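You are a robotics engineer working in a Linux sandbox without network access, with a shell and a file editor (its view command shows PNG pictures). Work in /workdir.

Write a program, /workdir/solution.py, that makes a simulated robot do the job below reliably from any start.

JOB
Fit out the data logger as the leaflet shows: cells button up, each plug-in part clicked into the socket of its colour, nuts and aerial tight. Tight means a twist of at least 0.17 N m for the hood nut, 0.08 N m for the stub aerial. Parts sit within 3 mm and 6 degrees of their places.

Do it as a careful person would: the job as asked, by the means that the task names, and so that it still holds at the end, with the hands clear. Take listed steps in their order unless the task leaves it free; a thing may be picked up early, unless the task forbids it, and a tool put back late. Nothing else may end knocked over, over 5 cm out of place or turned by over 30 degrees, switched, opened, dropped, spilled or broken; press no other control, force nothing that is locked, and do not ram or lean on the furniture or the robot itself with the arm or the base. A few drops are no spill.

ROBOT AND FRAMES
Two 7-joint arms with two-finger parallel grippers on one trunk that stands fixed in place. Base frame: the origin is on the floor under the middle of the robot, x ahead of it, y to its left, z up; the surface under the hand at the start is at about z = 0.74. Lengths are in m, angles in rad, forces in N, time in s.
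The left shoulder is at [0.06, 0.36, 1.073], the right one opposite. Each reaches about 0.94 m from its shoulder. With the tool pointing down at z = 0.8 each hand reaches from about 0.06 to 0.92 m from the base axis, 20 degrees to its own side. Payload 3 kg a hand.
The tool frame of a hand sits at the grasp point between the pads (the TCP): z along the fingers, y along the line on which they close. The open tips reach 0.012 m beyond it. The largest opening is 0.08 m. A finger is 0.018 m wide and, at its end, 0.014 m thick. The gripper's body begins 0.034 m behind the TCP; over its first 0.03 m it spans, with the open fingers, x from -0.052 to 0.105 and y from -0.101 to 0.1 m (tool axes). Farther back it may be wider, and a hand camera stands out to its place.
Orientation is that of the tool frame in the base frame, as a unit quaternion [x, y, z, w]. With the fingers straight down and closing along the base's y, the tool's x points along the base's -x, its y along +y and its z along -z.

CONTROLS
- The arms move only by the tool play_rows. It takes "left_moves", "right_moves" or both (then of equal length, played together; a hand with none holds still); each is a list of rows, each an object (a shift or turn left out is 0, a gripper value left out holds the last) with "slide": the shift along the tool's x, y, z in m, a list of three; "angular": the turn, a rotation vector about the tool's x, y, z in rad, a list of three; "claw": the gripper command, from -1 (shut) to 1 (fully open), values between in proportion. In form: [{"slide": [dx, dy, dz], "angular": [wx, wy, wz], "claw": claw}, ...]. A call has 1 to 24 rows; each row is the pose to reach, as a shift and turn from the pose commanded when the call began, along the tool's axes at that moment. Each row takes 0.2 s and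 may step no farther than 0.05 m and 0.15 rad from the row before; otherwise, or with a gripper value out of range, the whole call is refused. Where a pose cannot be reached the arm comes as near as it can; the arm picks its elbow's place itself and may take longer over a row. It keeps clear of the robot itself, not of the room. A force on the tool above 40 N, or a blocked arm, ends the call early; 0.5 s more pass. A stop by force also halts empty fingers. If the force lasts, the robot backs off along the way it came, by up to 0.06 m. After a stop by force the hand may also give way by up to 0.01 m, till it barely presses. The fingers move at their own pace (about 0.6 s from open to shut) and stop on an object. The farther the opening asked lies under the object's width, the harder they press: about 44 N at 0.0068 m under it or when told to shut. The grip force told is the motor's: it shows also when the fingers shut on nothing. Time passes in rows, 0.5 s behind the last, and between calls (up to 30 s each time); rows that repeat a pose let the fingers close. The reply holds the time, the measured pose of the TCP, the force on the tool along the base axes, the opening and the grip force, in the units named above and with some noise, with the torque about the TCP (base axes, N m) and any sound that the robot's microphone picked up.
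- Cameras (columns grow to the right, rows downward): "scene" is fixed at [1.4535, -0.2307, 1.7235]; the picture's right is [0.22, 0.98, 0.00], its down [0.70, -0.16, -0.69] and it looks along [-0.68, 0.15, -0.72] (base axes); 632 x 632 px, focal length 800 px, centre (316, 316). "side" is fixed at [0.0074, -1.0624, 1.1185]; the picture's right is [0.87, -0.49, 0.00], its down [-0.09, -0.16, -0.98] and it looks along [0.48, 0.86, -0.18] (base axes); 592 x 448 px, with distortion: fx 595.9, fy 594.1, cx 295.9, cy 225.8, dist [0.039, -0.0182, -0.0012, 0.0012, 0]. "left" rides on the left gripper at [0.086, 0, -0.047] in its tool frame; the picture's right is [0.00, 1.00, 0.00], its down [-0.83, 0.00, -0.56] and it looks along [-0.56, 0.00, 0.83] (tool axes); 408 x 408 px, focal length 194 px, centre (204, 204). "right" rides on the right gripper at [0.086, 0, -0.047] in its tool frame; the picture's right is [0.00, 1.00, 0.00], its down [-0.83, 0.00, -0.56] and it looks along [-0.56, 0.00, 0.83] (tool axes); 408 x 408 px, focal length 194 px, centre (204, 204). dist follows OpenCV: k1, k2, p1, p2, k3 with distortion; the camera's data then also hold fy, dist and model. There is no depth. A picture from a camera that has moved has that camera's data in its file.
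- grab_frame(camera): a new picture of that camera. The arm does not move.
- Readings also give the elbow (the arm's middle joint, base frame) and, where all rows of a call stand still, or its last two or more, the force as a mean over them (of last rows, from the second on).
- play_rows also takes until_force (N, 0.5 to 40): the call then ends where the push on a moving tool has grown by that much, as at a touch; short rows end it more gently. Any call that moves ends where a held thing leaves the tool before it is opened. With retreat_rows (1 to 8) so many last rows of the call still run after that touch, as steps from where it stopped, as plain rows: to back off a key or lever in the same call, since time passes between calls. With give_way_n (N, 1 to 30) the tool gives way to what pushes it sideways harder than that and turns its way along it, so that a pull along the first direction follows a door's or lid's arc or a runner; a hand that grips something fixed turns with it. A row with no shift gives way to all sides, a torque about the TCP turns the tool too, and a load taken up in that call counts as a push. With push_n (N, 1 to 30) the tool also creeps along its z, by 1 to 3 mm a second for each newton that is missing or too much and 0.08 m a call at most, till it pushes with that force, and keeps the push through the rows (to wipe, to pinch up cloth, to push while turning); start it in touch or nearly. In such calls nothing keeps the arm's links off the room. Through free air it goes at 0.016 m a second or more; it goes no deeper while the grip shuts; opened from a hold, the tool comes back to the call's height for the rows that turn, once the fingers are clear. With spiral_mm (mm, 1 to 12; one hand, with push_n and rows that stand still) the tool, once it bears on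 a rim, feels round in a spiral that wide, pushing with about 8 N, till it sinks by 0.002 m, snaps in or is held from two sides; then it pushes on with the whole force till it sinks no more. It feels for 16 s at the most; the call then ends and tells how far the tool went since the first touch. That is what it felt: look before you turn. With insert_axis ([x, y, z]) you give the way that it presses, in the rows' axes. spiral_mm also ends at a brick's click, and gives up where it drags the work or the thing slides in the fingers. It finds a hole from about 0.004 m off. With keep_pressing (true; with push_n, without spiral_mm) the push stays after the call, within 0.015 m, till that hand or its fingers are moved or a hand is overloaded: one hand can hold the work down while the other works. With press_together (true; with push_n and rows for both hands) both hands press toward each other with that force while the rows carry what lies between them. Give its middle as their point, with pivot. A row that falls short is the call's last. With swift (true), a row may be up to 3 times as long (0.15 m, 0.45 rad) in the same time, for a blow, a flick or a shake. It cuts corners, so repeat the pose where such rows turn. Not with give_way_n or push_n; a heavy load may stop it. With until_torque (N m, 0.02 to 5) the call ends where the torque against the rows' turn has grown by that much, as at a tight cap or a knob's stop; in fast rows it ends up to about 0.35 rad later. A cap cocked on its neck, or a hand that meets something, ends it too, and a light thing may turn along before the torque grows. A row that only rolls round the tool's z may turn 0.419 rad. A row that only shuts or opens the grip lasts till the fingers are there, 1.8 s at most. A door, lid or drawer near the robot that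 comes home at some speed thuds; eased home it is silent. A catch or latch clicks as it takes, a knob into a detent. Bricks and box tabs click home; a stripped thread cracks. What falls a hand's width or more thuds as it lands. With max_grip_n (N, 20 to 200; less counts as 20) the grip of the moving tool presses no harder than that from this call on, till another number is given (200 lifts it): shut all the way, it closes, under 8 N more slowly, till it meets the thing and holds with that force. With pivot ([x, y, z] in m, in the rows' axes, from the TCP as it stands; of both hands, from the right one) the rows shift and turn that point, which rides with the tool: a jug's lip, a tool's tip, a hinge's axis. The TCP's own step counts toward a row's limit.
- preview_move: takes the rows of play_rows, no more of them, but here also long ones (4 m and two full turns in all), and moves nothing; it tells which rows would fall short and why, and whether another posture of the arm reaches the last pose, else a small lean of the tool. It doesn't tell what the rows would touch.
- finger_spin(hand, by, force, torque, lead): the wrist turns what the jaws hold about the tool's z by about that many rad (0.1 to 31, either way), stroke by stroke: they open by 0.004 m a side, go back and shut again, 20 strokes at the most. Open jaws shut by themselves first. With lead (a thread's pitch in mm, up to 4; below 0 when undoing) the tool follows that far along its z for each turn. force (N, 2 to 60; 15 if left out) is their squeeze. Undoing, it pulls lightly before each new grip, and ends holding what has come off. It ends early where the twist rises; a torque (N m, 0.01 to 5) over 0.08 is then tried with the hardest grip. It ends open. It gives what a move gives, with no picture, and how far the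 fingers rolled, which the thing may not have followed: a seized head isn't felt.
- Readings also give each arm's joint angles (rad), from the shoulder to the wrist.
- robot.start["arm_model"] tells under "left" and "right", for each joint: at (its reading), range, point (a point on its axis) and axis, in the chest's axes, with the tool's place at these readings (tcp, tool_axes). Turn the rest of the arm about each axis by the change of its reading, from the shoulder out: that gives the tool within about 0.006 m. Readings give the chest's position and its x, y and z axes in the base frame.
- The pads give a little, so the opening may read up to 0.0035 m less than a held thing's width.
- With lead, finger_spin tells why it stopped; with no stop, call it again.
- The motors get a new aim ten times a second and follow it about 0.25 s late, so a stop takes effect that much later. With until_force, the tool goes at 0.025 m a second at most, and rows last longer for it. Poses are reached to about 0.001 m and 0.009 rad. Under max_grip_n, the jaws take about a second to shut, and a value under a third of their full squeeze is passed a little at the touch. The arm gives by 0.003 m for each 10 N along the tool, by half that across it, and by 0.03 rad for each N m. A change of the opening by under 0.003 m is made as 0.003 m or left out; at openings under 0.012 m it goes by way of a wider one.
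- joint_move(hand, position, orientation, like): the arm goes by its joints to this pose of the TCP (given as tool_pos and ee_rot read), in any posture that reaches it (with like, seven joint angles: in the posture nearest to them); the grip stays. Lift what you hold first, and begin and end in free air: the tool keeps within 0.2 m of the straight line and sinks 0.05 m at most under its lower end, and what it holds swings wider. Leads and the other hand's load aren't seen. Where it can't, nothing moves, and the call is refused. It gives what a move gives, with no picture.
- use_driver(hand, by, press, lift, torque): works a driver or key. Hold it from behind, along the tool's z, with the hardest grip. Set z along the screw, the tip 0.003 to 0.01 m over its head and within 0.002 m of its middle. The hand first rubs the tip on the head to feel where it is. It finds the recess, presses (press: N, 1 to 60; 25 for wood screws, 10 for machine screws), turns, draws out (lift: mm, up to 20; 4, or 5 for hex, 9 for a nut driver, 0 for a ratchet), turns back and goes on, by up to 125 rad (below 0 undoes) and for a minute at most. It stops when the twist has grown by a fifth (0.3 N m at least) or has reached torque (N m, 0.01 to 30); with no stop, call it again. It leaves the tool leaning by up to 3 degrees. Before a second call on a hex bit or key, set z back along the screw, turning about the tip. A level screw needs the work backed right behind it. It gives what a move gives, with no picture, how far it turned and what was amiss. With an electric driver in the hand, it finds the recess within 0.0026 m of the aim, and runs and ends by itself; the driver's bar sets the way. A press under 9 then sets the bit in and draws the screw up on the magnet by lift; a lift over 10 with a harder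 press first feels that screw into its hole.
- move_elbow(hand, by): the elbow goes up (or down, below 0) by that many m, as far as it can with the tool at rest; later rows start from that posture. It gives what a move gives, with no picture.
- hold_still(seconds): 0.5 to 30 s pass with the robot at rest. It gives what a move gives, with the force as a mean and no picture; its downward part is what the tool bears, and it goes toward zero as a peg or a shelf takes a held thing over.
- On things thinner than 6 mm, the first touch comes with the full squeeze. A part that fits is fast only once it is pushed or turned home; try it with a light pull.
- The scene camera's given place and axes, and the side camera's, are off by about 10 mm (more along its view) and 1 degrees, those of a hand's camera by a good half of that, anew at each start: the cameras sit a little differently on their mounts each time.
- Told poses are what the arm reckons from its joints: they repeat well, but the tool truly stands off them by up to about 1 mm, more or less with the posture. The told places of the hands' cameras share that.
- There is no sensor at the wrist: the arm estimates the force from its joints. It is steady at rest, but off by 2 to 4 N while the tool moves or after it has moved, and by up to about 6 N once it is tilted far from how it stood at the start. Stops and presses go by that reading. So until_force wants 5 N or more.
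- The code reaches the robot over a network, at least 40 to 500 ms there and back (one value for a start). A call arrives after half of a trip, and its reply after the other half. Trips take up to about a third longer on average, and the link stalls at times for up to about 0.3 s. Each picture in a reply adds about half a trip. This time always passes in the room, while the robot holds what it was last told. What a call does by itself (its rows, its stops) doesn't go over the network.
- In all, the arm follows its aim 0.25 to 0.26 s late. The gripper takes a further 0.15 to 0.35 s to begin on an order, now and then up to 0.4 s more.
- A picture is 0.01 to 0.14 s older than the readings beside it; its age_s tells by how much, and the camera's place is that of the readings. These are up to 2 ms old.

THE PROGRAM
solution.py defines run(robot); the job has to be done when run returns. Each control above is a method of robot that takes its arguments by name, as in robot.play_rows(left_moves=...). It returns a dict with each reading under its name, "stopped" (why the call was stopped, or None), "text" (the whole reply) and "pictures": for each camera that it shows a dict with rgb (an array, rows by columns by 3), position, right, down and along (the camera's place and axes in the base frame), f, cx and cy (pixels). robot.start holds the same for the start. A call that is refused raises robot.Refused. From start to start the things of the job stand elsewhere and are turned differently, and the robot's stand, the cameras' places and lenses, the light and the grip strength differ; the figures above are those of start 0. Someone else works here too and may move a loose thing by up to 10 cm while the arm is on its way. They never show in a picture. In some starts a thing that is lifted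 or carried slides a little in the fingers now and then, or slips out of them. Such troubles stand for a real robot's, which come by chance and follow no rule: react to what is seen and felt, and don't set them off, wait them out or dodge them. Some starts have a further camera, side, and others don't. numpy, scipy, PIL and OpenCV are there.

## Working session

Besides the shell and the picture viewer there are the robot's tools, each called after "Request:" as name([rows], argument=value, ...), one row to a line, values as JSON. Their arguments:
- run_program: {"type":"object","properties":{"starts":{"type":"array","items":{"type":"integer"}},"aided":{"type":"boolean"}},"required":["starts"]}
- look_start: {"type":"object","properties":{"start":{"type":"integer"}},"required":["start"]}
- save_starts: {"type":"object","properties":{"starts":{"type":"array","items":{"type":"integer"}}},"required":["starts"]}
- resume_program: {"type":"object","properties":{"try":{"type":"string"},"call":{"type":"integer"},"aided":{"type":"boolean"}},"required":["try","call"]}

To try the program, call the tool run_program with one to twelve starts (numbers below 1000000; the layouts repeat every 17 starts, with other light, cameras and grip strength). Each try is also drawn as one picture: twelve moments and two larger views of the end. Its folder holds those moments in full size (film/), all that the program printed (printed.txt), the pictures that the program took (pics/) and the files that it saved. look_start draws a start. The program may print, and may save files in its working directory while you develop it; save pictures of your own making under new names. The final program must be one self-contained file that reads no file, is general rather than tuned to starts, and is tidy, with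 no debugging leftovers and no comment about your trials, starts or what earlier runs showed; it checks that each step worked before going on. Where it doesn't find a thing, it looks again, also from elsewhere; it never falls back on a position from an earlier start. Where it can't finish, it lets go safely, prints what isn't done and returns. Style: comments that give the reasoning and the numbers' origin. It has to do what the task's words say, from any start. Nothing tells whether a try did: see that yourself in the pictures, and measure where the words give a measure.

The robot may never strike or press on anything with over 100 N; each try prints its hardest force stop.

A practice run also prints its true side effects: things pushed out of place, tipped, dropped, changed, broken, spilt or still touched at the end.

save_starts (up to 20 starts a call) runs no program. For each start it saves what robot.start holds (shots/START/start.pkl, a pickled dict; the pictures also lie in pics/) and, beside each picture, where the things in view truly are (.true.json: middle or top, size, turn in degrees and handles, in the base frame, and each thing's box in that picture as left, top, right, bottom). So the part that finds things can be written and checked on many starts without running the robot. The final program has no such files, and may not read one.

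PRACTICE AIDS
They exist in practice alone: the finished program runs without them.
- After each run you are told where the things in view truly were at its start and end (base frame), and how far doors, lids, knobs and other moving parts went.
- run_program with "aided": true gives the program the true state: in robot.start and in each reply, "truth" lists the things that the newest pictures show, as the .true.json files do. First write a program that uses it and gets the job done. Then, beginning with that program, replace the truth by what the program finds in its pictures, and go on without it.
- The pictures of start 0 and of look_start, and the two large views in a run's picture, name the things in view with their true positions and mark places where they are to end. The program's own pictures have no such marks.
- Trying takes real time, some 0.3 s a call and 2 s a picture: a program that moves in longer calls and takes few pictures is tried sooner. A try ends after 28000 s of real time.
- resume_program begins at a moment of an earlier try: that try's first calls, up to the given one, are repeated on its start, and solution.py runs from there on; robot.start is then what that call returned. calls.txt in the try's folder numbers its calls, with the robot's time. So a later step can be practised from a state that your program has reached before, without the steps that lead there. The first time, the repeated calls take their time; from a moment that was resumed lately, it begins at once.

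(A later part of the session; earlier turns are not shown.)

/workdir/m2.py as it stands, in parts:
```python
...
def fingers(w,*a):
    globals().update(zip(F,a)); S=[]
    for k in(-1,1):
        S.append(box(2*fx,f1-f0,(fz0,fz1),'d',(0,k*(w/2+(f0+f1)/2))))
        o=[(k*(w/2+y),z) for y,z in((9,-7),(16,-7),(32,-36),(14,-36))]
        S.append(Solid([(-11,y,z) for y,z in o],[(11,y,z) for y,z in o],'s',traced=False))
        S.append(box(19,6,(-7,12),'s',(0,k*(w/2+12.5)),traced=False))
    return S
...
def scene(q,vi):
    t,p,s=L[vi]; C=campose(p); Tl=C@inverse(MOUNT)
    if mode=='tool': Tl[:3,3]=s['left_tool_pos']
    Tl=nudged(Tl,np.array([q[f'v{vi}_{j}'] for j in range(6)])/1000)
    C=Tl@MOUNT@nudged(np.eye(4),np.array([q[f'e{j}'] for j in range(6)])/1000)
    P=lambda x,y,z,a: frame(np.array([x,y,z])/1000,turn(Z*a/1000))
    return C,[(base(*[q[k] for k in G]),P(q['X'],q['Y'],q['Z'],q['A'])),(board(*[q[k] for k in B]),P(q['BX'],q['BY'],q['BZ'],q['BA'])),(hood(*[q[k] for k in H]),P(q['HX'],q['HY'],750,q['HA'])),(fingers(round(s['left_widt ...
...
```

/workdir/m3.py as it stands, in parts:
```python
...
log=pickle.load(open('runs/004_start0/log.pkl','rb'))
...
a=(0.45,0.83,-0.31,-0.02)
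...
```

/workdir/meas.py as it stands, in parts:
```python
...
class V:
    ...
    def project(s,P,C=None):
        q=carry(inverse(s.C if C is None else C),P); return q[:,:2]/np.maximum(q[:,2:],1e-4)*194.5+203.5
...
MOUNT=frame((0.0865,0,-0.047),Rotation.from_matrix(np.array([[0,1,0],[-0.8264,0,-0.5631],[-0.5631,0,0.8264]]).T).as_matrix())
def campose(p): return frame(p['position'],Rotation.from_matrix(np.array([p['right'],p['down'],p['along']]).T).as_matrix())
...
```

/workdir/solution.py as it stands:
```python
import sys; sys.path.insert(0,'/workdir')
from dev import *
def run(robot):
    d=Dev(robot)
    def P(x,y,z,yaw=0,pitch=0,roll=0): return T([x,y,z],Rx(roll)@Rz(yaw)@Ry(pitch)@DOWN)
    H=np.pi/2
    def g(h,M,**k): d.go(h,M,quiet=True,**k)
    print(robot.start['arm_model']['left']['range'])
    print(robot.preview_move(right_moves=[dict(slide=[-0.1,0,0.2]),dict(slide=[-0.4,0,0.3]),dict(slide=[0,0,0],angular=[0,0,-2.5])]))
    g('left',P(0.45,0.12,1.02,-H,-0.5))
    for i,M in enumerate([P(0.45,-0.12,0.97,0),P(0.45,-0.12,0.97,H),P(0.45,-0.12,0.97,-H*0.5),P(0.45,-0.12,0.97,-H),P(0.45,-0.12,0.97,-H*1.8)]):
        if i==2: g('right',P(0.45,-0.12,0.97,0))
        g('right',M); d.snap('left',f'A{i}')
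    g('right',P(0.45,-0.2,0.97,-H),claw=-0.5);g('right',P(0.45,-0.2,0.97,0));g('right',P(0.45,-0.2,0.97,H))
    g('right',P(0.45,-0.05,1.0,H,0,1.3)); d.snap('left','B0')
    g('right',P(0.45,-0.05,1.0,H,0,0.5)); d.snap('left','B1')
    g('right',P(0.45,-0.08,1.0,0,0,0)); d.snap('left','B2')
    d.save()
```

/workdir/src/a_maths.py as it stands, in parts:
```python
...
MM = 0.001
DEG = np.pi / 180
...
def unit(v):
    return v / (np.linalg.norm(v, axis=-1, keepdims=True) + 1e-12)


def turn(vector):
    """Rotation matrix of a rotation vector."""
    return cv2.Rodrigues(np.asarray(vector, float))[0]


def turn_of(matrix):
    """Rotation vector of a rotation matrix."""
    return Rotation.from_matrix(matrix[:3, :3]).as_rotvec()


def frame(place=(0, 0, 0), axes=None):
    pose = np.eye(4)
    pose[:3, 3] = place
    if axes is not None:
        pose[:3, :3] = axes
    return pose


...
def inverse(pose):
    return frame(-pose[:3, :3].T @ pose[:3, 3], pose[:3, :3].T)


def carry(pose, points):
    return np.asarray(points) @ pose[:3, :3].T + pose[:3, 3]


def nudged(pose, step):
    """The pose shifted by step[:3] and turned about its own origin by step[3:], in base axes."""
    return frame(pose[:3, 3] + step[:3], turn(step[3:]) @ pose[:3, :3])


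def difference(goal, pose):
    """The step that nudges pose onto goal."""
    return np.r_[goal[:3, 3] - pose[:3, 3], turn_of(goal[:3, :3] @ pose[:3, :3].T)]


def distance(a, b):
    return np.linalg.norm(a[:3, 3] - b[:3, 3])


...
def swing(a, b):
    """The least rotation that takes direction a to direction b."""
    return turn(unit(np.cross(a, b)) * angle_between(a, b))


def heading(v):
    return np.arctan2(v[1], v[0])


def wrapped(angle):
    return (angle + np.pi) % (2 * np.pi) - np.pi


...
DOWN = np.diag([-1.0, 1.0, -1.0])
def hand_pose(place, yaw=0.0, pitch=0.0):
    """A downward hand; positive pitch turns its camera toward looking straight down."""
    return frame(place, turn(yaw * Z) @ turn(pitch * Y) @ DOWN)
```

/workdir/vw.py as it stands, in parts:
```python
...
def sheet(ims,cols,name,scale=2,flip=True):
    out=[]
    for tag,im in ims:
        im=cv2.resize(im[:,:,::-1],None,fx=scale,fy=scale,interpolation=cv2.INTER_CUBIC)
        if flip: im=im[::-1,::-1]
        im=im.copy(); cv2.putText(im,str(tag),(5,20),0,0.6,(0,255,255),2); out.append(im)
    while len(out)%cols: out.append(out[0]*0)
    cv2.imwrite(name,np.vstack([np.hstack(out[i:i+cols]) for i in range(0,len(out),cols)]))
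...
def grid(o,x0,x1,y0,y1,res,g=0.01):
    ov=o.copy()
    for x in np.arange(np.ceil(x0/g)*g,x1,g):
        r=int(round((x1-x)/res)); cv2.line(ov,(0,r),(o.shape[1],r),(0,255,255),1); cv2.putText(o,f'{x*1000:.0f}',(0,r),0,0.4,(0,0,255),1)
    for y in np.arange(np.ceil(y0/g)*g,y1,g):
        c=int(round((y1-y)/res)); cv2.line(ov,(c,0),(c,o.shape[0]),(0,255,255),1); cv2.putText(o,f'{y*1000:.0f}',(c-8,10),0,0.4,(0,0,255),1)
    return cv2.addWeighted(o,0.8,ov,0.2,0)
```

```bash
cd /workdir; cat runs/008_start0/printed.txt | cut -c1-1500;  python -c "
import pickle,vw
L=pickle.load(open('runs/008_start0/log.pkl','rb'))
ims=[(l[0],l[2]['pictures'][l[1]]['rgb']) for l in L]
vw.sheet(ims,4,'v/a.png',scale=1.2)
"; cat m3.py | head -40
```

```text
[[-2.86234, 2.86234], [-1.72788, 1.72788], [-2.86234, 2.86234], [0.10472, 3.03687], [-2.86234, 2.86234], [-0.57596, 3.12414], [-3.64774, 2.07694]]
{'stopped': None, 'text': 'right hand would fall short: row 2, 3 (row 2: the arm is stretched; short by 0.123 m and 0.0 rad; another posture of the arm reaches the last pose)', 'right hand would fall short': 'row 2, 3 (row 2: the arm is stretched; short by 0.123 m and 0.0 rad; another posture of the arm reaches the last pose)', 'truth': [{'name': 'lithium cell', 'centre': [0.758, -0.058, 0.775], 'size': [0.026, 0.026, 0.05], 'yaw': -147.0, 'tilt': 0, 'foot_top_z': [0.75, 0.8]}, {'name': 'lithium cell', 'centre': [0.636, -0.075, 0.775], 'size': [0.026, 0.026, 0.05], 'yaw': 53.0, 'tilt': 0, 'foot_top_z': [0.75, 0.8]}, {'name': 'lithium cell', 'centre': [0.842, -0.219, 0.753], 'size': [0.026, 0.026, 0.05], 'yaw': -106.0, 'tilt': 90, 'foot_top_z': [0.737, 0.768]}, {'name': 'lithium cell', 'centre': [0.82, -0.239, 0.765], 'size': [0.026, 0.026, 0.05], 'yaw': 60.0, 'tilt': 0, 'foot_top_z': [0.74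, 0.79]}, {'name': 'desiccant canister', 'centre': [0.718, -0.266, 0.768], 'size': [0.02, 0.02, 0.036], 'yaw': 144.0, 'tilt': 0, 'foot_top_z': [0.75, 0.786]}, {'name': 'circuit board', 'centre': [0.757, 0.09, 0.768], 'size': [0.194, 0.05, 0.011], 'yaw': -90.0, 'tilt': 0, 'foot_top_z': [0.762, 0.773]}, {'name': 'logger hood', 'centre': [0.645, 0.355, 0.797], 'size': [0.26, 0.144, 0.094], 'yaw': 0.0, 'tilt': 0, 'foot_top_z': [0.75, 0.844]}, {'name': 'terminal plug', 'centre': [0.504, -0.233, 0.756], 'size': [0.016, 0.012, 0.025], 'yaw': -149.0, 'tilt': 90, 'foot_top_z': [0.75, 0.762]}, {'name'
from meas import *
import sys,os
log=pickle.load(open('runs/004_start0/log.pkl','rb'))
L=[(t,r['pictures'][h],s) for t,h,r,s in log if t[0]=='R' and t[1]!='w']
views=[V(p['rgb'],None) for t,p,s in L]
D=dict(pw=16,pt=12,pb=-4.5,pu=12.5,pl=-12.5,pg=12,ph=7, fw=13,fb=-3,fu=11,fl=-11,fg=9,fh=7, mw=19,mb=-8,mu=16,ml=-16,mg=15,mh=7, rw=25,rb=-10,ru=18,rl=-18,rg=21,rh=7,
 nd=23,nb=8,nu=20,ne=12,nh=6, ad=20,ab=14,ac=18,ae=13,af=11,au=70, cd=26,cb=37,cu=49, dd=20,db=27,du=36, hz=9,hw=12.5,hl=17.4)
POS=dict(red=(504,-233,756,-149,1),yel=(563,-91,756,73,1),blu=(518,-137,756,14,1),fus=(422,-151,746,101,1),mem=(589,-264,756,-16,1),rad=(642,-252,756,122,1))
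axis=dict(red=(-.5,.86),yel=(.96,-.3),blu=(.24,-.97),fus=(.98,.2),mem=(-.3,-.96),rad=(.85,.53))
par=dict(D,e0=3.8,e1=6.9,e2=1.1,e3=4.2,e4=6.3,e5=-7.7)
for k,v in POS.items(): par.update({k+'x':v[0],k+'y':v[1],k+'z':v[2],k+'a':heading(axis[k])*100})
UP=dict(n1=(628,-123),n2=(660,-165),aer=(706,-196),c1=(636,-75),c2=(758,-58),des=(718,-266))
for k,v in UP.items(): par.update({k+'x':v[0],k+'y':v[1]})
HO=[(535,-115),(535,-157),(535,-199),(590,-115),(590,-157),(590,-199),(650,-165)]
from vw import ortho,grid
cal=pickle.load(open('cal0.pkl','rb'))
a=(0.45,0.83,-0.31,-0.02)
cv2.imwrite('v/b.png',np.hstack([grid(ortho(*cal[k],*a,z,0.0004),*a,0.0004) for k,z in(('R1',0.759),('R2',0.75))]))
prior={k+'z':(v[2],0.05) for k,v in POS.items()}
for i in range(len(L)):
    for j in range(6): par[f'v{i}_{j}']=0; prior[f'v{i}_{j}']=(0,0.15 if j<3 else 0.5)
@lru_cache(50)
def plug(w,t,b,u,l,g,h): return [box(w,t,(b,u),'x'),box(g,h,(l+2,b),'d'),box(g,h,(l,l+2),'d',foot=(g-2,h-2))]
@lru_cache(50)
def stack(*a): return [rod(d,(z0,z1),'x',foot=f) for f,d,z0,z1 in a]
def scene(q,vi):
    t,p,s=L[vi]; C=campose(p); Tl=C@inverse(MOUNT); Tl[:3,3]=s['right_tool_pos']
    Tl=nudged(Tl,np.array([q[f'v{vi}_{j}'] for j in range(6)])/1000)
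    C=Tl@MOUNT@nudged(np.eye(4),np.array([q[f'e{j}'] for j in range(6)])/1000)
    B=[]
    for k,c in zip(POS,'pppfmr'):
        B.append((plug(q[c+'w'],q['pt'],*[q[c+j] for j in 'bulgh']),frame(np.array([q[k+j] for j in 'xyz'])/1000,turn(Z*q[k+'a']/100)@np.array([[0,0,1],[1,0,0],[0,1,0.]]))))
    U=lambda k: frame((q[k+'x']/1000,q[k+'y']/1000,0.75))
    for k in('n1','n2'): B.append((stack((q['ne'],q['ne'],0,q['nb']),(q['nd'],q['nd'],q['nb'],q['nu'])),U(k)))
    for k in('c1','c2'): B.append((stack((q['cd'],q['cd'],0,q['cb']),(q['cd'],q['cd'],q['cb'],q['cu'])),U(k)))
    B.append((stack((q['dd'],q['dd'],0,q['db']),(q['dd'],q['dd'],q['db'],q['du'])),U('des')))
    B.append((stack((q['ad'],q['ad'],0,q['ab']),(q['ad'],q['ae'],q['ab'],q['ac']),(q['ae'],q['af'],q['ac'],q['au'])),U('aer')))
    return C,B
if os.path.exists('m3.pkl'): par.update(pickle.load(open('m3.pkl','rb')))
par,PP=pfit(par,list(par),scene,views,prior=prior,reaches=(5,3,2,1.5))
```

View /workdir/v/a.png

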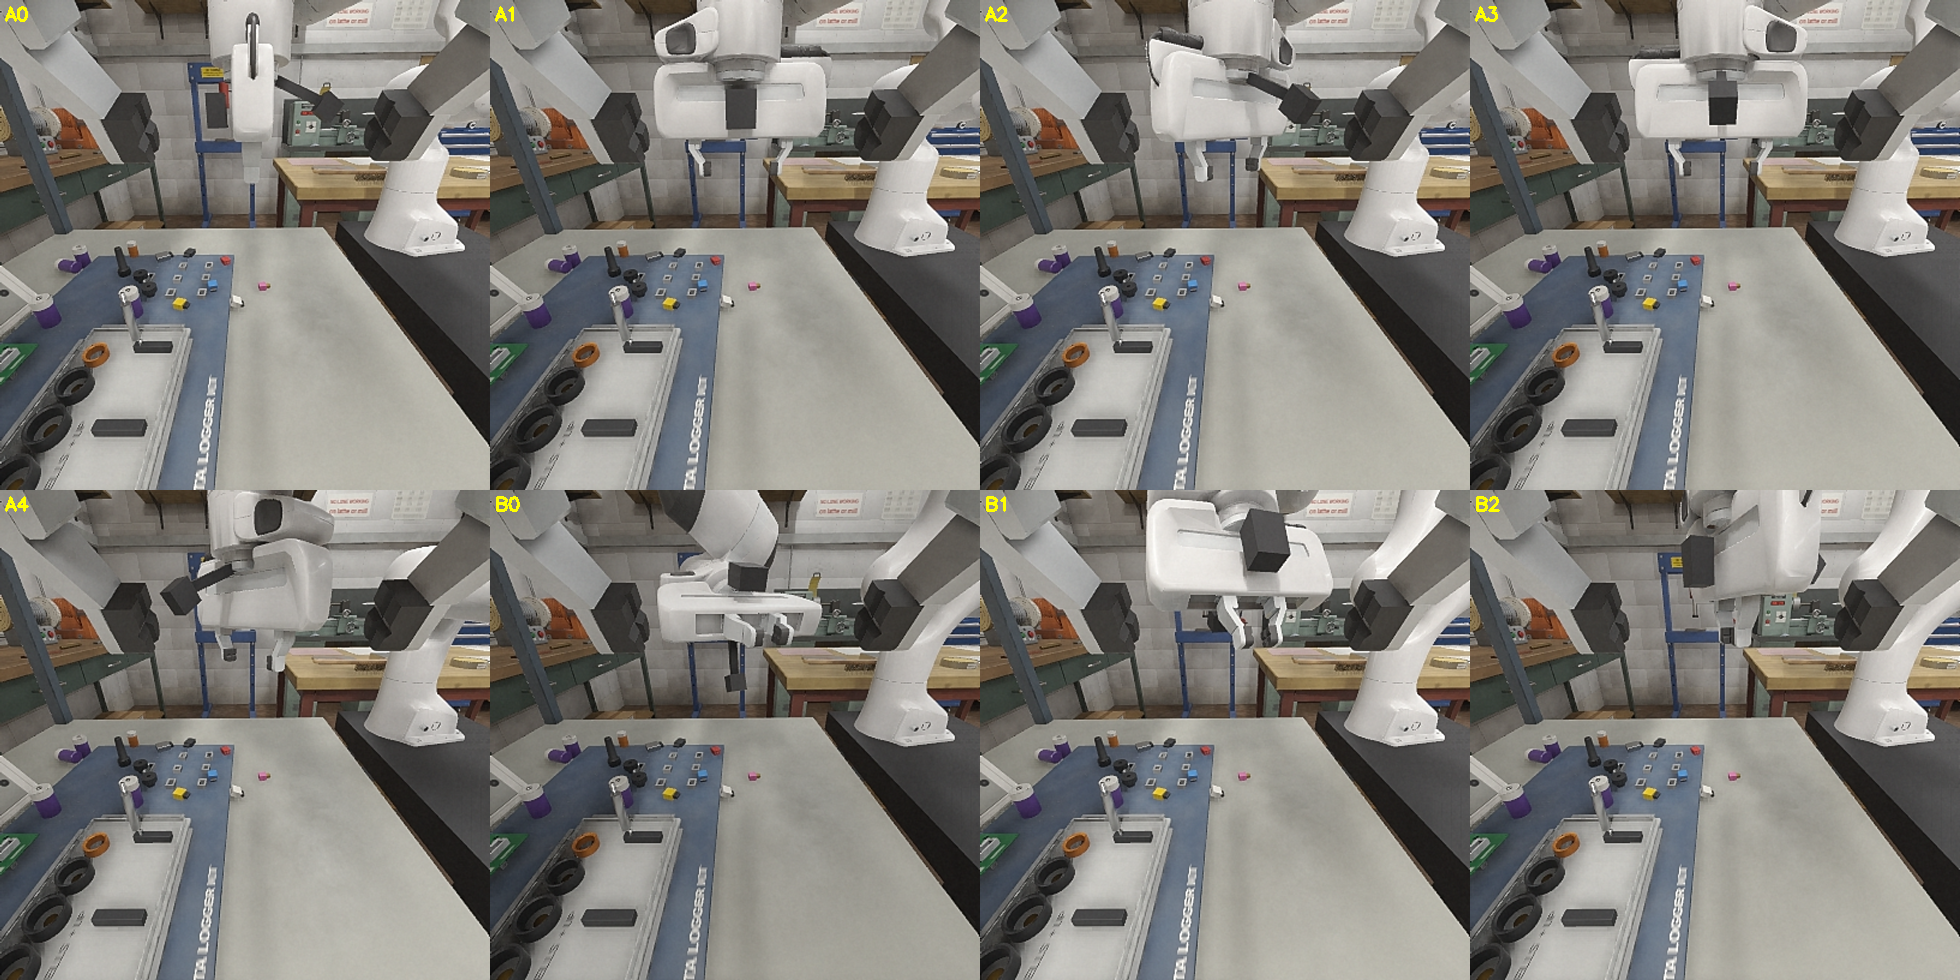

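```bash
cd /workdir; cat > m5.py <<'EOF'
from meas import *
L={l[0]:l for l in pickle.load(open('runs/008_start0/log.pkl','rb'))}
def rect(tag,f,ar,br,res=0.0004):
    t,h,r,s=L[tag]; p=r['pictures'][h]
    Tl=campose(p)@inverse(MOUNT); Tl[:3,3]=s['left_tool_pos']
    C=Tl@MOUNT@nudged(np.eye(4),np.array([6.1,3.3,8.7,1.5,6.4,9.4])/1000)
    R=frame(s['right_tool_pos'],Rotation.from_quat(s['right_ee_rot']).as_matrix())
    a=np.arange(*ar,res);b=np.arange(*br,res);B,A=np.meshgrid(b,a,indexing='ij')
    P=carry(R,f(A.ravel(),B.ravel())); uv=V(p['rgb'],C).project(P).reshape(*A.shape,2).astype(np.float32)
    o=cv2.remap(p['rgb'],uv,None,cv2.INTER_CUBIC)[:,:,::-1].copy();ov=o.copy()
    for x in np.arange(np.ceil(ar[0]/.02)*.02,ar[1],.02):
        c=int((x-ar[0])/res); cv2.line(ov,(c,0),(c,2000),(0,255,255)); cv2.putText(o,f'{x*1000:.0f}',(c-10,o.shape[0]-3),0,.4,(0,0,255))
    for x in np.arange(np.ceil(br[0]/.02)*.02,br[1],.02):
        c=int((x-br[0])/res); cv2.line(ov,(0,c),(2000,c),(0,255,255)); cv2.putText(o,f'{x*1000:.0f}',(0,c),0,.4,(0,0,255))
    return cv2.addWeighted(o,.75,ov,.25,0)
a=(-.12,.12);b=(-.2,.03)
ims=[rect('A0',lambda A,B:np.c_[A,A*0,B],a,b),rect('A0',lambda A,B:np.c_[A,A*0+.09,B],a,b),rect('A1',lambda A,B:np.c_[A*0-.05,A,B],a,b),rect('A1',lambda A,B:np.c_[A*0-.01,A,B],a,b),rect('A3',lambda A,B:np.c_[A*0+.095,A,B],a,b),rect('B1',lambda A,B:np.c_[A*0-.009,A/2,B/2+0.005],a,b)]
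cv2.imwrite('v/a.png',np.vstack([np.hstack(ims[:3]),np.hstack(ims[3:])]))
EOF
python m5.py
```

```text
(no output)
```

View /workdir/v/a.png

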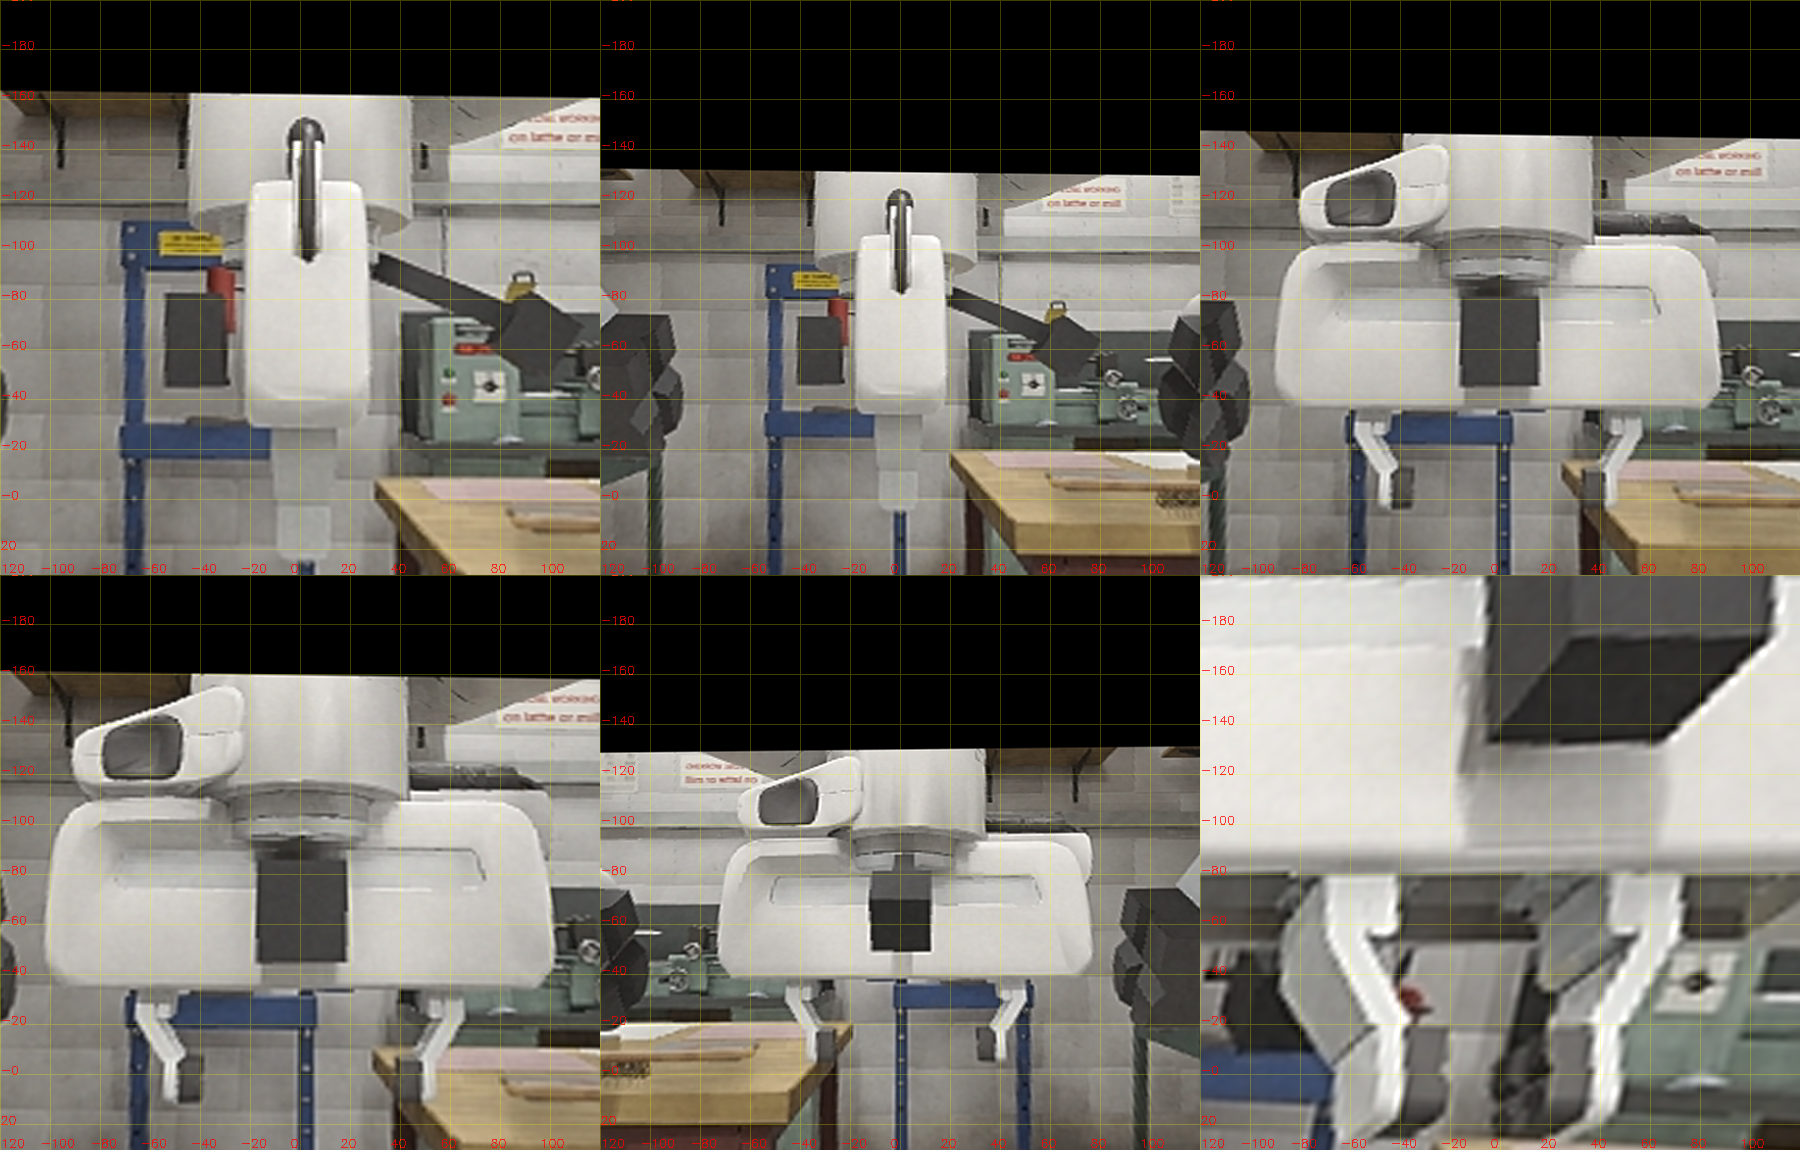

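```bash
cd /workdir
sed -n 1,32p m2.py | cut -c1-420; python -c "
import pickle
for f in('m2','m3'):
    p=pickle.load(open(f+'.pkl','rb')); print(' '.join(f'{k}={v:.1f}' for k,v in p.items() if k[0]!='v'))
import vw
L=pickle.load(open('runs/004_start0/log.pkl','rb'))
ims=[(l[0],l[2]['pictures'][l[1]]['rgb']) for l in L if l[0] in('L1','L3','L5','L8','L12','L15')]
vw.sheet(ims,3,'v/a.png',scale=1.6)
"
```

```text
from meas import *
import sys
log=pickle.load(open('runs/004_start0/log.pkl','rb')); cal=pickle.load(open('cal0.pkl','rb'))
L=[(t,r['pictures'][h],s) for t,h,r,s in log if t in 'L0 L1 L2 L3 L4 L5 L6 L7 L8 L9 L10 L11 L12 L13 L14 L15 L16 L17 Lw0.04 Lw0.012'.split()]
views=[V(p['rgb'],None) for t,p,s in L]
G=dict(cx=35,cp=40,cd=34.5,ci=28,cz=21,fl=7,dy=-80,dd=27,di=22,dz=17,rx=-34,rl=48,rw=10,ry=90,rz=17,sx=0,sy=106,sd=11,sz=66,td=6,tz=82,px=-20,py=91.5,pz=25,pd=4)
B=dict(bl=194,bw=50,bz0=12,bz=13.8,kx=-4,kw=12,kz=23,k0=77,k1=53,k2=29,k3=5,k4=-18,k5=-41,k6=-71,l0=18,l4=15,l5=22,l6=28,hx=13,hy=91.5,hd=6)
H=dict(hl=260,hw=144,hz=68,gl=56,gw=24,gz=84,ad=8,az=94,oy=106,od=7)
F=dict(fx=9,f0=-0.6,f1=9.5,fz0=-6.5,fz1=9.5)
par=dict(**G,**B,**H,**F,X=610,Y=90,Z=750,A=0,BX=757,BY=90,BZ=750,BA=0,HX=645,HY=355,HA=0,e0=6.1,e1=2.5,e2=8.8,e3=1.8,e4=6.3,e5=10)
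prior={'BZ':(750,0.02),'Z':(750,0.02),'bz0':(12,0.02)}
for i in range(len(L)):
    for j in range(6): par[f'v{i}_{j}']=0; prior[f'v{i}_{j}']=(0,0.25 if j<3 else 0.7)
@lru_cache(4)
def base(*a):
    globals().update(zip(G,a)); S=[]
    for k in (2,1,0,-1): S+=[rod(cd,(fl,cz),'d',(cx,k*cp)),rod(ci,(cz-1,cz),'d',(cx,k*cp),mark=True)]
    S+=[rod(dd,(fl,dz),'o',(cx,dy)),rod(di,(dz-1,dz),'o',(cx,dy),mark=True)]
    for k in(-1,0,1): S.append(box(rl,rw,(fl,rz),'d',(rx,k*ry)))
    for k in(-1,1): S+=[rod(sd,(fl,sz),'s',(sx,k*sy)),rod(td,(sz,tz),'s',(sx,k*sy)),rod(pd,(rz,pz),'s',(px,k*py))]
    return S
@lru_cache(4)
def board(*a):
    globals().update(zip(B,a)); S=[box(bw,bl,(bz-1,bz),'g',mark=True)]
    for y,l in((k0,l0),(k1,l0),(k2,l0),(k3,l0),(k4,l4),(k5,l5),(k6,l6)): S.append(box(kw,l,(bz,kz),'x',(kx,y)))
    for k in(-1,1): S.append(rod(hd,(bz-1,bz),'d',(hx,k*hy),mark=True))
    return S
@lru_cache(4)
def hood(*a):
    globals().update(zip(H,a)); S=[box(hl,hw,(hz-1,hz),'g',mark=True),box(hl,hw,(0,hz),'g',traced=False),box(gl,gw,(hz,gz),'d'),rod(ad,(gz,az),'y')]
    for k in(-1,1): S.append(rod(od,(hz-1,hz),'d',(k*oy,0),mark=True))
    return S
cx=36.0 cp=40.0 cd=33.8 ci=27.0 cz=22.8 fl=8.2 dy=-79.9 dd=27.5 di=20.6 dz=19.1 rx=-32.0 rl=47.4 rw=9.6 ry=91.0 rz=19.2 sx=-0.0 sy=110.9 sd=11.9 sz=69.2 td=5.7 tz=85.5 px=-17.7 py=91.0 pz=24.7 pd=3.9 bl=194.0 bw=50.7 bz0=12.0 bz=14.0 kx=-5.7 kw=12.5 kz=23.3 k0=72.0 k1=49.0 k2=26.0 k3=3.1 k4=-19.0 k5=-42.0 k6=-69.9 l0=17.4 l4=14.4 l5=20.1 l6=26.3 hx=14.1 hy=91.0 hd=5.7 hl=260.0 hw=144.1 hz=65.1 gl=54.3 gw=23.8 gz=82.4 ad=7.5 az=92.3 oy=110.9 od=7.8 fx=9.0 f0=0.3 f1=9.3 fz0=-4.5 fz1=10.8 X=609.0 Y=90.7 Z=750.0 A=1.5 BX=755.6 BY=90.9 BZ=750.0 BA=2.9 HX=643.5 HY=355.7 HA=1.8 e0=6.2 e1=2.5 e2=8.9 e3=1.6 e4=6.4 e5=9.4
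pw=15.7 pt=10.9 pb=-4.1 pu=12.7 pl=-12.6 pg=11.1 ph=5.5 fw=12.4 fb=-2.5 fu=11.1 fl=-11.3 fg=8.1 fh=5.9 mw=18.7 mb=-7.0 mu=16.5 ml=-17.3 mg=13.9 mh=3.8 rw=24.7 rb=-10.0 ru=17.8 rl=-18.4 rg=19.9 rh=5.7 nd=25.3 nb=9.1 nu=19.6 ne=14.7 nh=6.0 ad=23.1 ab=13.5 ac=16.4 ae=15.9 af=11.3 au=69.7 cd=26.0 cb=35.2 cu=46.6 dd=19.6 db=27.4 du=34.8 hz=9.0 hw=12.5 hl=17.4 e0=4.0 e1=7.7 e2=2.1 e3=6.2 e4=5.8 e5=-9.0 redx=503.8 redy=-233.4 redz=756.0 reda=211.7 yelx=563.5 yely=-91.0 yelz=755.9 yela=-30.4 blux=518.3 bluy=-137.4 bluz=756.0 blua=-132.6 fusx=422.5 fusy=-151.7 fusz=746.0 fusa=19.8 memx=589.4 memy=-264.2 memz=756.0 mema=-184.8 radx=642.1 rady=-252.8 radz=756.0 rada=55.6 n1x=628.4 n1y=-123.4 n2x=660.4 n2y=-165.5 aerx=705.4 aery=-190.6 c1x=636.6 c1y=-75.2 c2x=758.5 c2y=-58.4 desx=718.3 desy=-266.6
```

View /workdir/v/a.png

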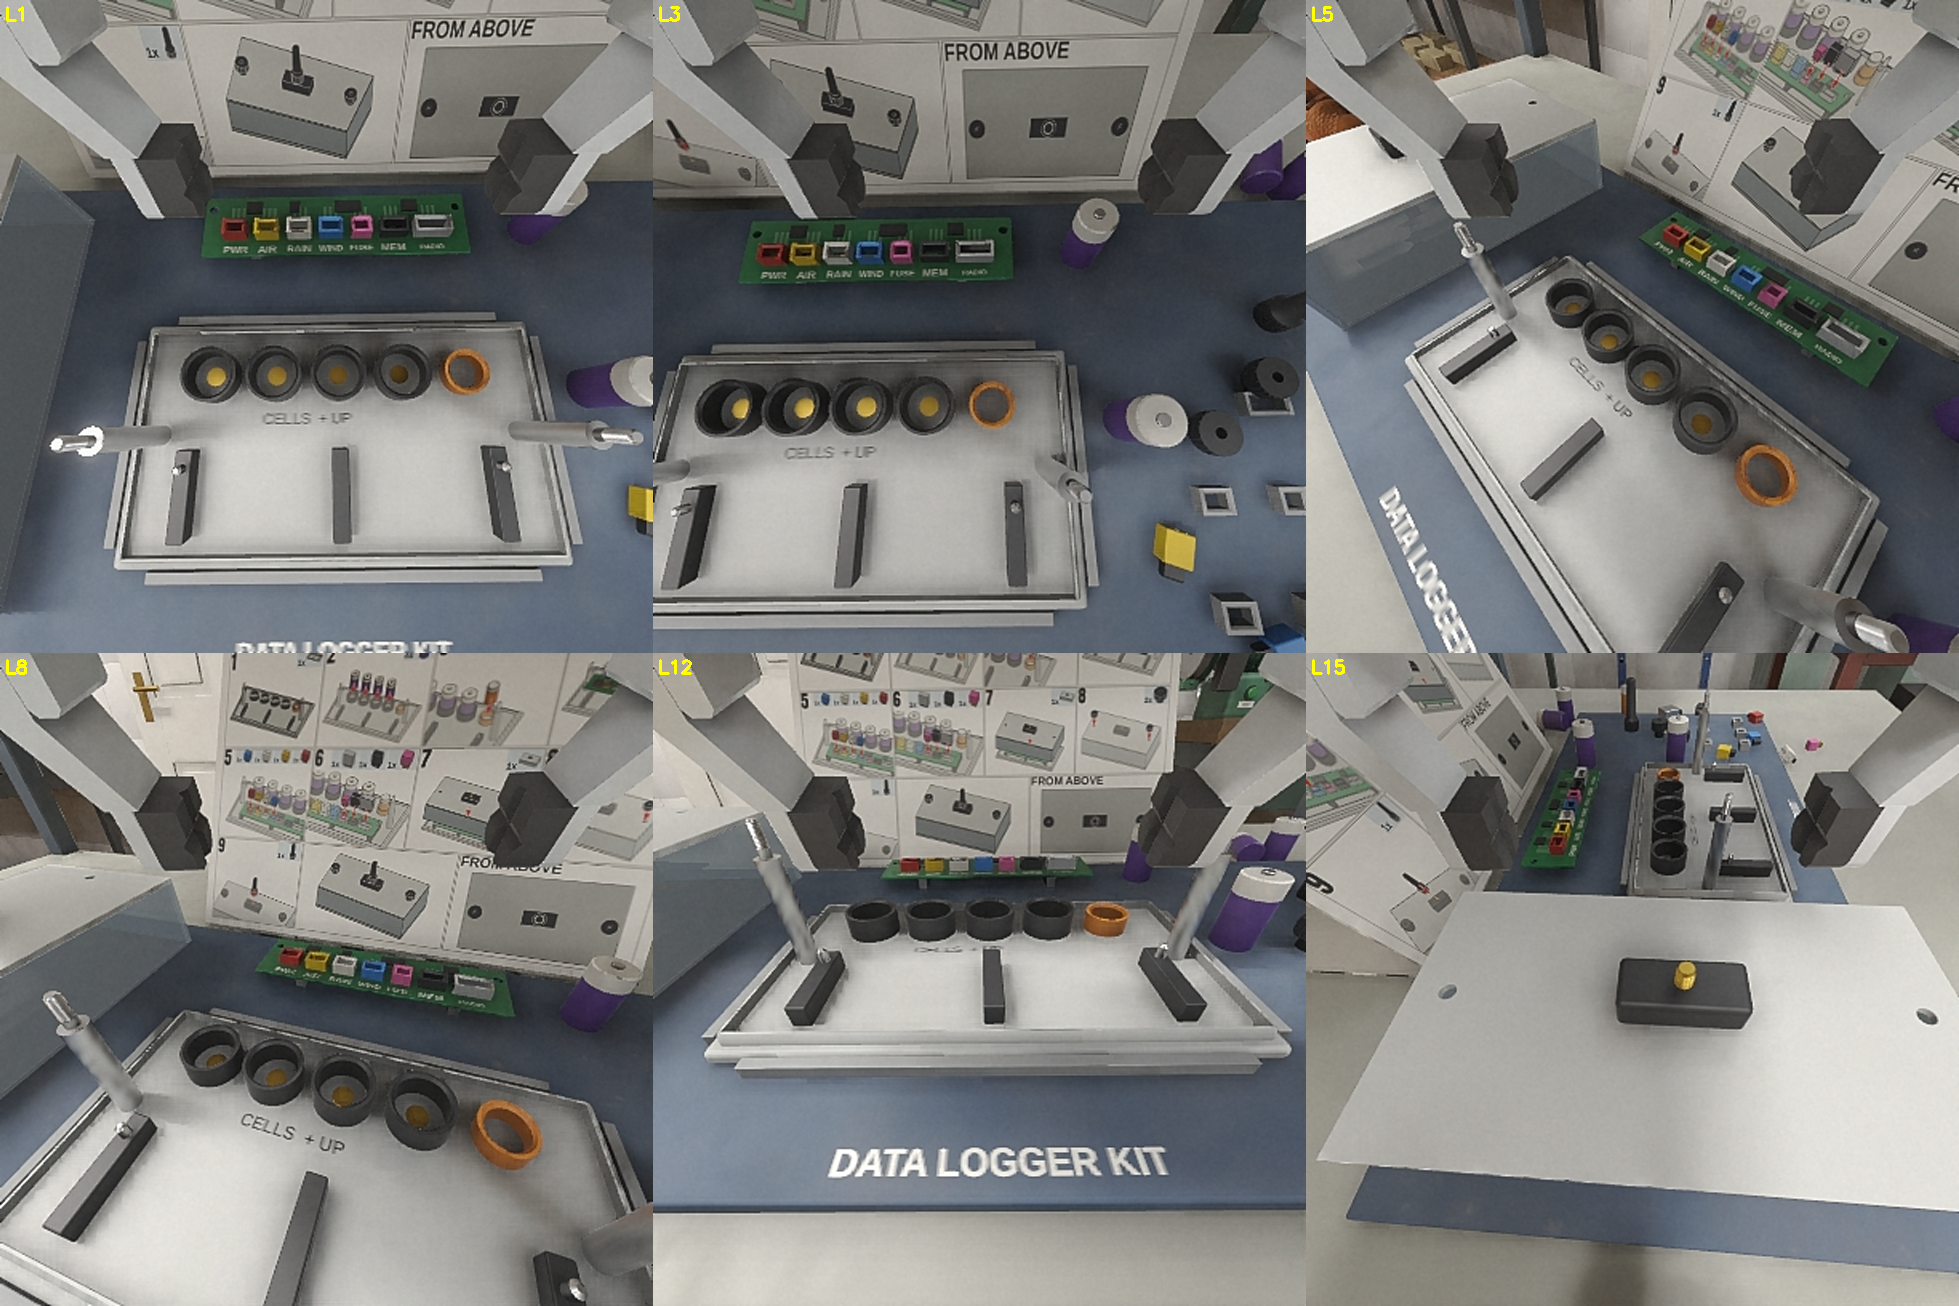

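```bash
cd /workdir; cat > src/e_arms.py <<'EOF'


# ---------------------------------------------------------------- arms

class Trouble(Exception):
    """A step went wrong in a way that a fresh look and another attempt may mend."""


class Dropped(Trouble):
    """The held part has left the fingers."""


class Blocked(Trouble):
    """The arm met something, or could not get where it was sent."""


WIDEST = 80 * MM
LEAST_BEND = 0.8   # the elbow is straight at 0.47 rad; this leaves a centimetre of reach spare


def lean_and_yaw(pose):
    """Splits a hand's attitude into a turn about the vertical and then a lean from straight down."""
    lean = swing(-Z, pose[:3, 2])
    return turn_of(lean), heading((lean.T @ pose[:3, :3] @ DOWN)[:, 0])


class Arm:
    """One arm: its readings, its kinematics and its moves."""

    def __init__(self, rig, name):
        self.rig, self.name = rig, name
        self.side = 1 if name == "left" else -1
        start = rig.reading
        model = start["arm_model"][name]
        chest = frame(start["chest position"], np.transpose(start["chest axes"]))
        self.at = np.array(model["at"])
        self.lowest, self.highest = np.transpose(model["range"]) + np.array([[0.08], [-0.08]])
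        self.pivots = carry(chest, model["point"])
        self.axes = unit(np.array(model["axis"]) @ chest[:3, :3].T)
        axes = Rotation.from_matrix(np.transpose(model["tool_axes"])).as_matrix()
        self.tool_at = chest @ frame(model["tcp"], axes)
        self.shoulder = self.pivots[1]
        self.mount = MOUNT
        self.held = None   # the part in the fingers
        self.hold = None   # its pose in the tool frame

    def read(self, what):
        return np.array(self.rig.reading[f"{self.name}_{what}"])

    @property
    def pose(self):
        return frame(self.read("tool_pos"), Rotation.from_quat(self.read("ee_rot")).as_matrix())

    @property
    def width(self):
        return float(self.read("width"))

    def bearing(self, place):
        return heading(place - self.shoulder)

    def forward(self, joints):
        """The tool's pose and Jacobian at these joint angles."""
        moved, axes, pivots = np.eye(4), [], []
        for axis, pivot, angle in zip(self.axes, self.pivots, joints - self.at):
            axes.append(moved[:3, :3] @ axis)
            pivots.append(carry(moved, pivot))
            rotation = turn(axis * angle)
            moved = moved @ frame(pivot - rotation @ pivot, rotation)
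        pose = moved @ self.tool_at
        return pose, np.hstack([np.cross(axes, pose[:3, 3] - pivots), axes]).T

    def solve(self, pose):
        """Joint angles for a pose with the elbow up, as the arm carries it; None if out of reach."""
        wrist = pose[:3, 3] - 0.2 * pose[:3, 2]
        if np.linalg.norm(wrist - self.shoulder) > 0.85:
            return None
        bearing = self.bearing(wrist)
        middle = (self.lowest[6] + self.highest[6]) / 2
        roll = middle + wrapped(lean_and_yaw(pose)[1] - bearing - middle)
        joints = np.array([bearing * self.axes[0, 2], 0.2, 0, 2, 0, 1, roll])
        for _ in range(30):
            joints = np.clip(joints, self.lowest, self.highest)
            reached, jacobian = self.forward(joints)
            error = difference(pose, reached)
            if np.linalg.norm(error[:3]) < 1 * MM and np.linalg.norm(error[3:]) < 0.01:
                return joints if joints[3] > LEAST_BEND else None
            # The third joint swings the elbow out sideways, so it is used least.
            freedom = jacobian * np.array([1, 1, 0.05, 1, 1, 1, 1])
            step = freedom.T @ np.linalg.solve(freedom @ jacobian.T + 1e-4 * np.eye(6), error)
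            joints = joints + step * min(1, 0.4 / abs(step).max())
        return None

    def wound_yaw(self, pose, joints):
        """The hand's yaw, counted as far round as the last joint has gone."""
        rough = joints[6] + self.bearing(pose[:3, 3] - 0.2 * pose[:3, 2])
        return rough + wrapped(lean_and_yaw(pose)[1] - rough)

    def between(self, start, goal):
        """A straight path as a function of 0..1, turning the way round that the wrist allows."""
        (lean, yaw), (last_lean, last_yaw) = lean_and_yaw(start), lean_and_yaw(goal)
        turning = wrapped(last_yaw - yaw)
        joints = self.solve(goal) if abs(turning) > 20 * DEG else None
        if joints is not None:
            turning = self.wound_yaw(goal, joints) - self.wound_yaw(start, self.read("joint angles"))

        def path(t):
            return frame(start[:3, 3] + t * (goal[:3, 3] - start[:3, 3]),
                         turn(lean + t * (last_lean - lean)) @ turn((yaw + t * turning) * Z) @ DOWN)
        return path, abs(turning) + np.linalg.norm(last_lean - lean)

    def play(self, rows, **options):
        """Plays rows, and raises if the arm was stopped by anything but what was asked for."""
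        reply = self.rig.call("play_rows", **{f"{self.name}_moves": rows}, **options)
        why = reply["stopped"] or ""
        if self.held and self.width < self.held.kind.thinnest - 4 * MM:
            raise Dropped(f"the {self.held.name} left the fingers")
        if why and not options:
            raise Blocked(why)
        return reply

    def move(self, goal, speed=0.2, opening=None, **options):
        """Goes straight to the goal; returns why it stopped early, where options ask for a stop."""
        start = self.pose
        path, angle = self.between(start, goal)
        # Rows take 0.2 s and may turn 0.15 rad; the first and the last are half as long.
        count = int(max(distance(start, goal) / (0.2 * speed), angle / 0.135)) + 1
        times = np.r_[(np.arange(count) + 0.5) / count, 1]
        claw = {} if opening is None else {"claw": min(1, 2 * opening / WIDEST - 1)}
        origin = start
        for stretch in np.array_split(times, (len(times) + 19) // 20):
            steps = [inverse(origin) @ path(t) for t in stretch]
            reply = self.play([dict(slide=s[:3, 3].tolist(), angular=turn_of(s).tolist(), **claw)
                               for s in steps], **options)
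            if reply["stopped"]:
                return reply["stopped"]
            origin = path(stretch[-1])
        if not options and not self.is_at(goal, 6 * MM):
            raise Blocked(f"the {self.name} arm fell short")
        return None

    def is_at(self, goal, within):
        error = difference(goal, self.pose)
        return np.linalg.norm(error[:3]) < within and np.linalg.norm(error[3:]) < 0.05

    def open(self, opening):
        self.held = None
        self.play([{"claw": min(1, 2 * opening / WIDEST - 1)}])

    def shut(self):
        # A limit above the full squeeze takes nothing from it, but the jaws meet the part gently.
        self.play([{"claw": -1}], max_grip_n=80)


class Rig:
    """The robot: both arms and the newest readings."""

    def __init__(self, robot):
        self.robot, self.reading = robot, robot.start
        self.arms = [Arm(self, "left"), Arm(self, "right")]

    def call(self, control, **arguments):
        self.reading = getattr(self.robot, control)(**arguments)
        return self.reading

    def other(self, arm):
        return self.arms[arm is self.arms[0]]
EOF
cat > collect.py <<'EOF'
import sys,pickle; sys.path.insert(0,'/workdir')
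exec(open('/workdir/src/a_maths.py').read())
MOUNT=frame((0.0865,0,-0.047),Rotation.from_matrix(np.array([[0,1,0],[-0.8264,0,-0.5631],[-0.5631,0,0.8264]]).T).as_matrix())
exec(open('/workdir/src/e_arms.py').read())
def aimed(target,yaw,pitch,dist):
    h=hand_pose((0,0,0),yaw,pitch); c=h@MOUNT
    return frame(target-c[:3,2]*dist-c[:3,3],h[:3,:3])
def run(robot):
    rig=Rig(robot); L,R=rig.arms; log=[]
    tr=robot.start['truth']
    b=[t for t in tr if 'board' in t['name']][0]['centre']; kit=np.array([b[0]-0.147,b[1],0.75])
    def snap(a,tag,goal=None):
        if goal is not None:
            q=a.solve(goal)
            if q is None: print('no ik',tag); return
            try: a.move(goal)
            except Blocked as e: print(tag,e)
            e0=difference(goal,a.pose)
        rig.call('hold_still',seconds=0.5)
        if goal is not None: print(tag,np.round(e0*1000,1),np.round(difference(goal,a.pose)*1000,1),np.round(q-a.read('joint angles'),2))
        r=robot.grab_frame(camera=a.name); log.append((tag,a.name,r,rig.reading))
    rest=lambda a: hand_pose((0.33,0.42*a.side,1.0))
    snap(L,'start'); snap(R,'start')
    R.move(rest(R))
    for y,p,d,o in((0,15,.27,(0,0)),(50,15,.22,(0,0)),(-50,15,.22,(0,0)),(-100,15,.22,(0,0))):
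        snap(L,'base',aimed(kit+[o[0],o[1],0],y*DEG,p*DEG,d))
    snap(L,'hood',aimed(kit+[0.035,0.265,0.06],-40*DEG,15*DEG,.26))
    snap(L,'hood',aimed(kit+[0.035,0.265,0.06],20*DEG,15*DEG,.26))
    L.move(rest(L))
    for y,p,d in((100,15,.22),(50,15,.22),(0,10,.25)):
        snap(R,'base',aimed(kit+[0,-0.03,0],y*DEG,p*DEG,d))
    for x,y,p in((-.13,-.18,20),(.02,-.18,15),(.17,-.2,0),(.17,-.36,0),(.02,-.37,15),(-.13,-.37,20)):
        snap(R,'survey',aimed(kit+[x,y,0],0,p*DEG,.25))
    rng=np.random.default_rng(int(abs(robot.start['left_tool_pos'][0])*1e4))
    cs=[np.array(t['centre']) for t in tr if 'board' not in t['name'] and 'logger' not in t['name'] and t['centre'][1]<kit[1]]
    pick=[c for c,t in zip(cs,[t for t in tr if 'board' not in t['name'] and 'logger' not in t['name'] and t['centre'][1]<kit[1]]) if 'modu' in t['name']]+[cs[i] for i in rng.choice(len(cs),2,replace=False)]
    for c in sorted(pick,key=lambda c:c[0]):
        for dx,dy in((-.06,.06),(-.06,-.06),(.03,0)):
            for p in(15,0,-15,-30):
                h=hand_pose((0,0,0),0,p*DEG); cam=np.array([c[0]+dx+min(p,0)*0.003,c[1]+dy,0.89+max(0,-p)*0.001+ (0.02 if c[1]>kit[1]-0.2 else 0)])
                h[:3,3]=cam-(h@MOUNT)[:3,3]
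                if R.solve(h) is not None and h[2,3]>0.845: snap(R,'close',h); break
    pickle.dump((kit,robot.start,log),open('log.pkl','wb'))
EOF
cp collect.py solution.py; python - <<'EOF'
import pickle,time
exec(open('/workdir/collect.py').read())
class Rb: start=pickle.load(open('shots/0/start.pkl','rb'))
rig=Rig(Rb)
for a in rig.arms:
    print(a.shoulder,a.axes[0],a.read('joint angles'),a.solve(a.pose))
    t=time.time()
    for x in(.7,.8,.84,.85,.86,.87): print(x,a.solve(hand_pose((x,.36*a.side,.78))))
    print(time.time()-t)
EOF
```

```text
[0.059856 0.360024 1.073   ] [ 0.  0. -1.] [ 0.382 -0.131  0.087  2.225  0.014  1.047  0.466] [ 4.72220120e-01 -1.32162372e-01  5.42956628e-05  2.22715431e+00
  2.17529902e-03  1.04548853e+00  4.74862873e-01]
0.7 [ 3.10633479e-04  7.09889651e-01  1.83302497e-05  1.83665052e+00
  9.16406824e-05  5.94858292e-01 -7.86244719e-05]
0.8 [ 3.18752810e-04  9.82837181e-01  1.86645037e-05  1.31073613e+00
  8.61197222e-05  8.47805301e-01 -6.88936230e-05]
0.84 [ 3.25794149e-04  1.16344924e+00  1.85640399e-05  9.70481145e-01
  8.72991168e-05  1.00744670e+00 -6.51066809e-05]
0.85 [ 3.28617353e-04  1.23595665e+00  1.84730077e-05  8.35005750e-01
  8.84367664e-05  1.07042988e+00 -6.38305880e-05]
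0.86 None
0.87 None
0.014551401138305664
[ 0.060144 -0.359976  1.073   ] [0. 0. 1.] [-3.500e-02 -8.000e-02  7.000e-03  2.150e+00 -2.000e-03  1.072e+00
 -3.000e-02] [-2.91906334e-02 -8.07230328e-02  3.60325100e-04  2.15064086e+00
 -2.14954448e-03  1.07155853e+00 -2.96362822e-02]
0.7 [-2.83918198e-04  7.09345365e-01 -6.69096843e-06  1.83802372e+00
  7.06264785e-05  5.94172250e-01 -1.05625788e-04]
0.8 [-2.78531568e-04  9.81804191e-01 -4.45604697e-06  1.31299483e+00
  7.92385060e-05  8.46722654e-01 -1.09123825e-04]
0.84 [-2.78015196e-04  1.16156657e+00 -1.90562162e-06  9.74290959e-01
  8.14905605e-05  1.00566298e+00 -1.09469908e-04]
0.85 [-2.78028172e-04  1.23316595e+00 -7.48319682e-07  8.40480646e-01
  8.20730553e-05  1.06788910e+00 -1.09419429e-04]
0.86 None
0.87 None
0.014125347137451172
```

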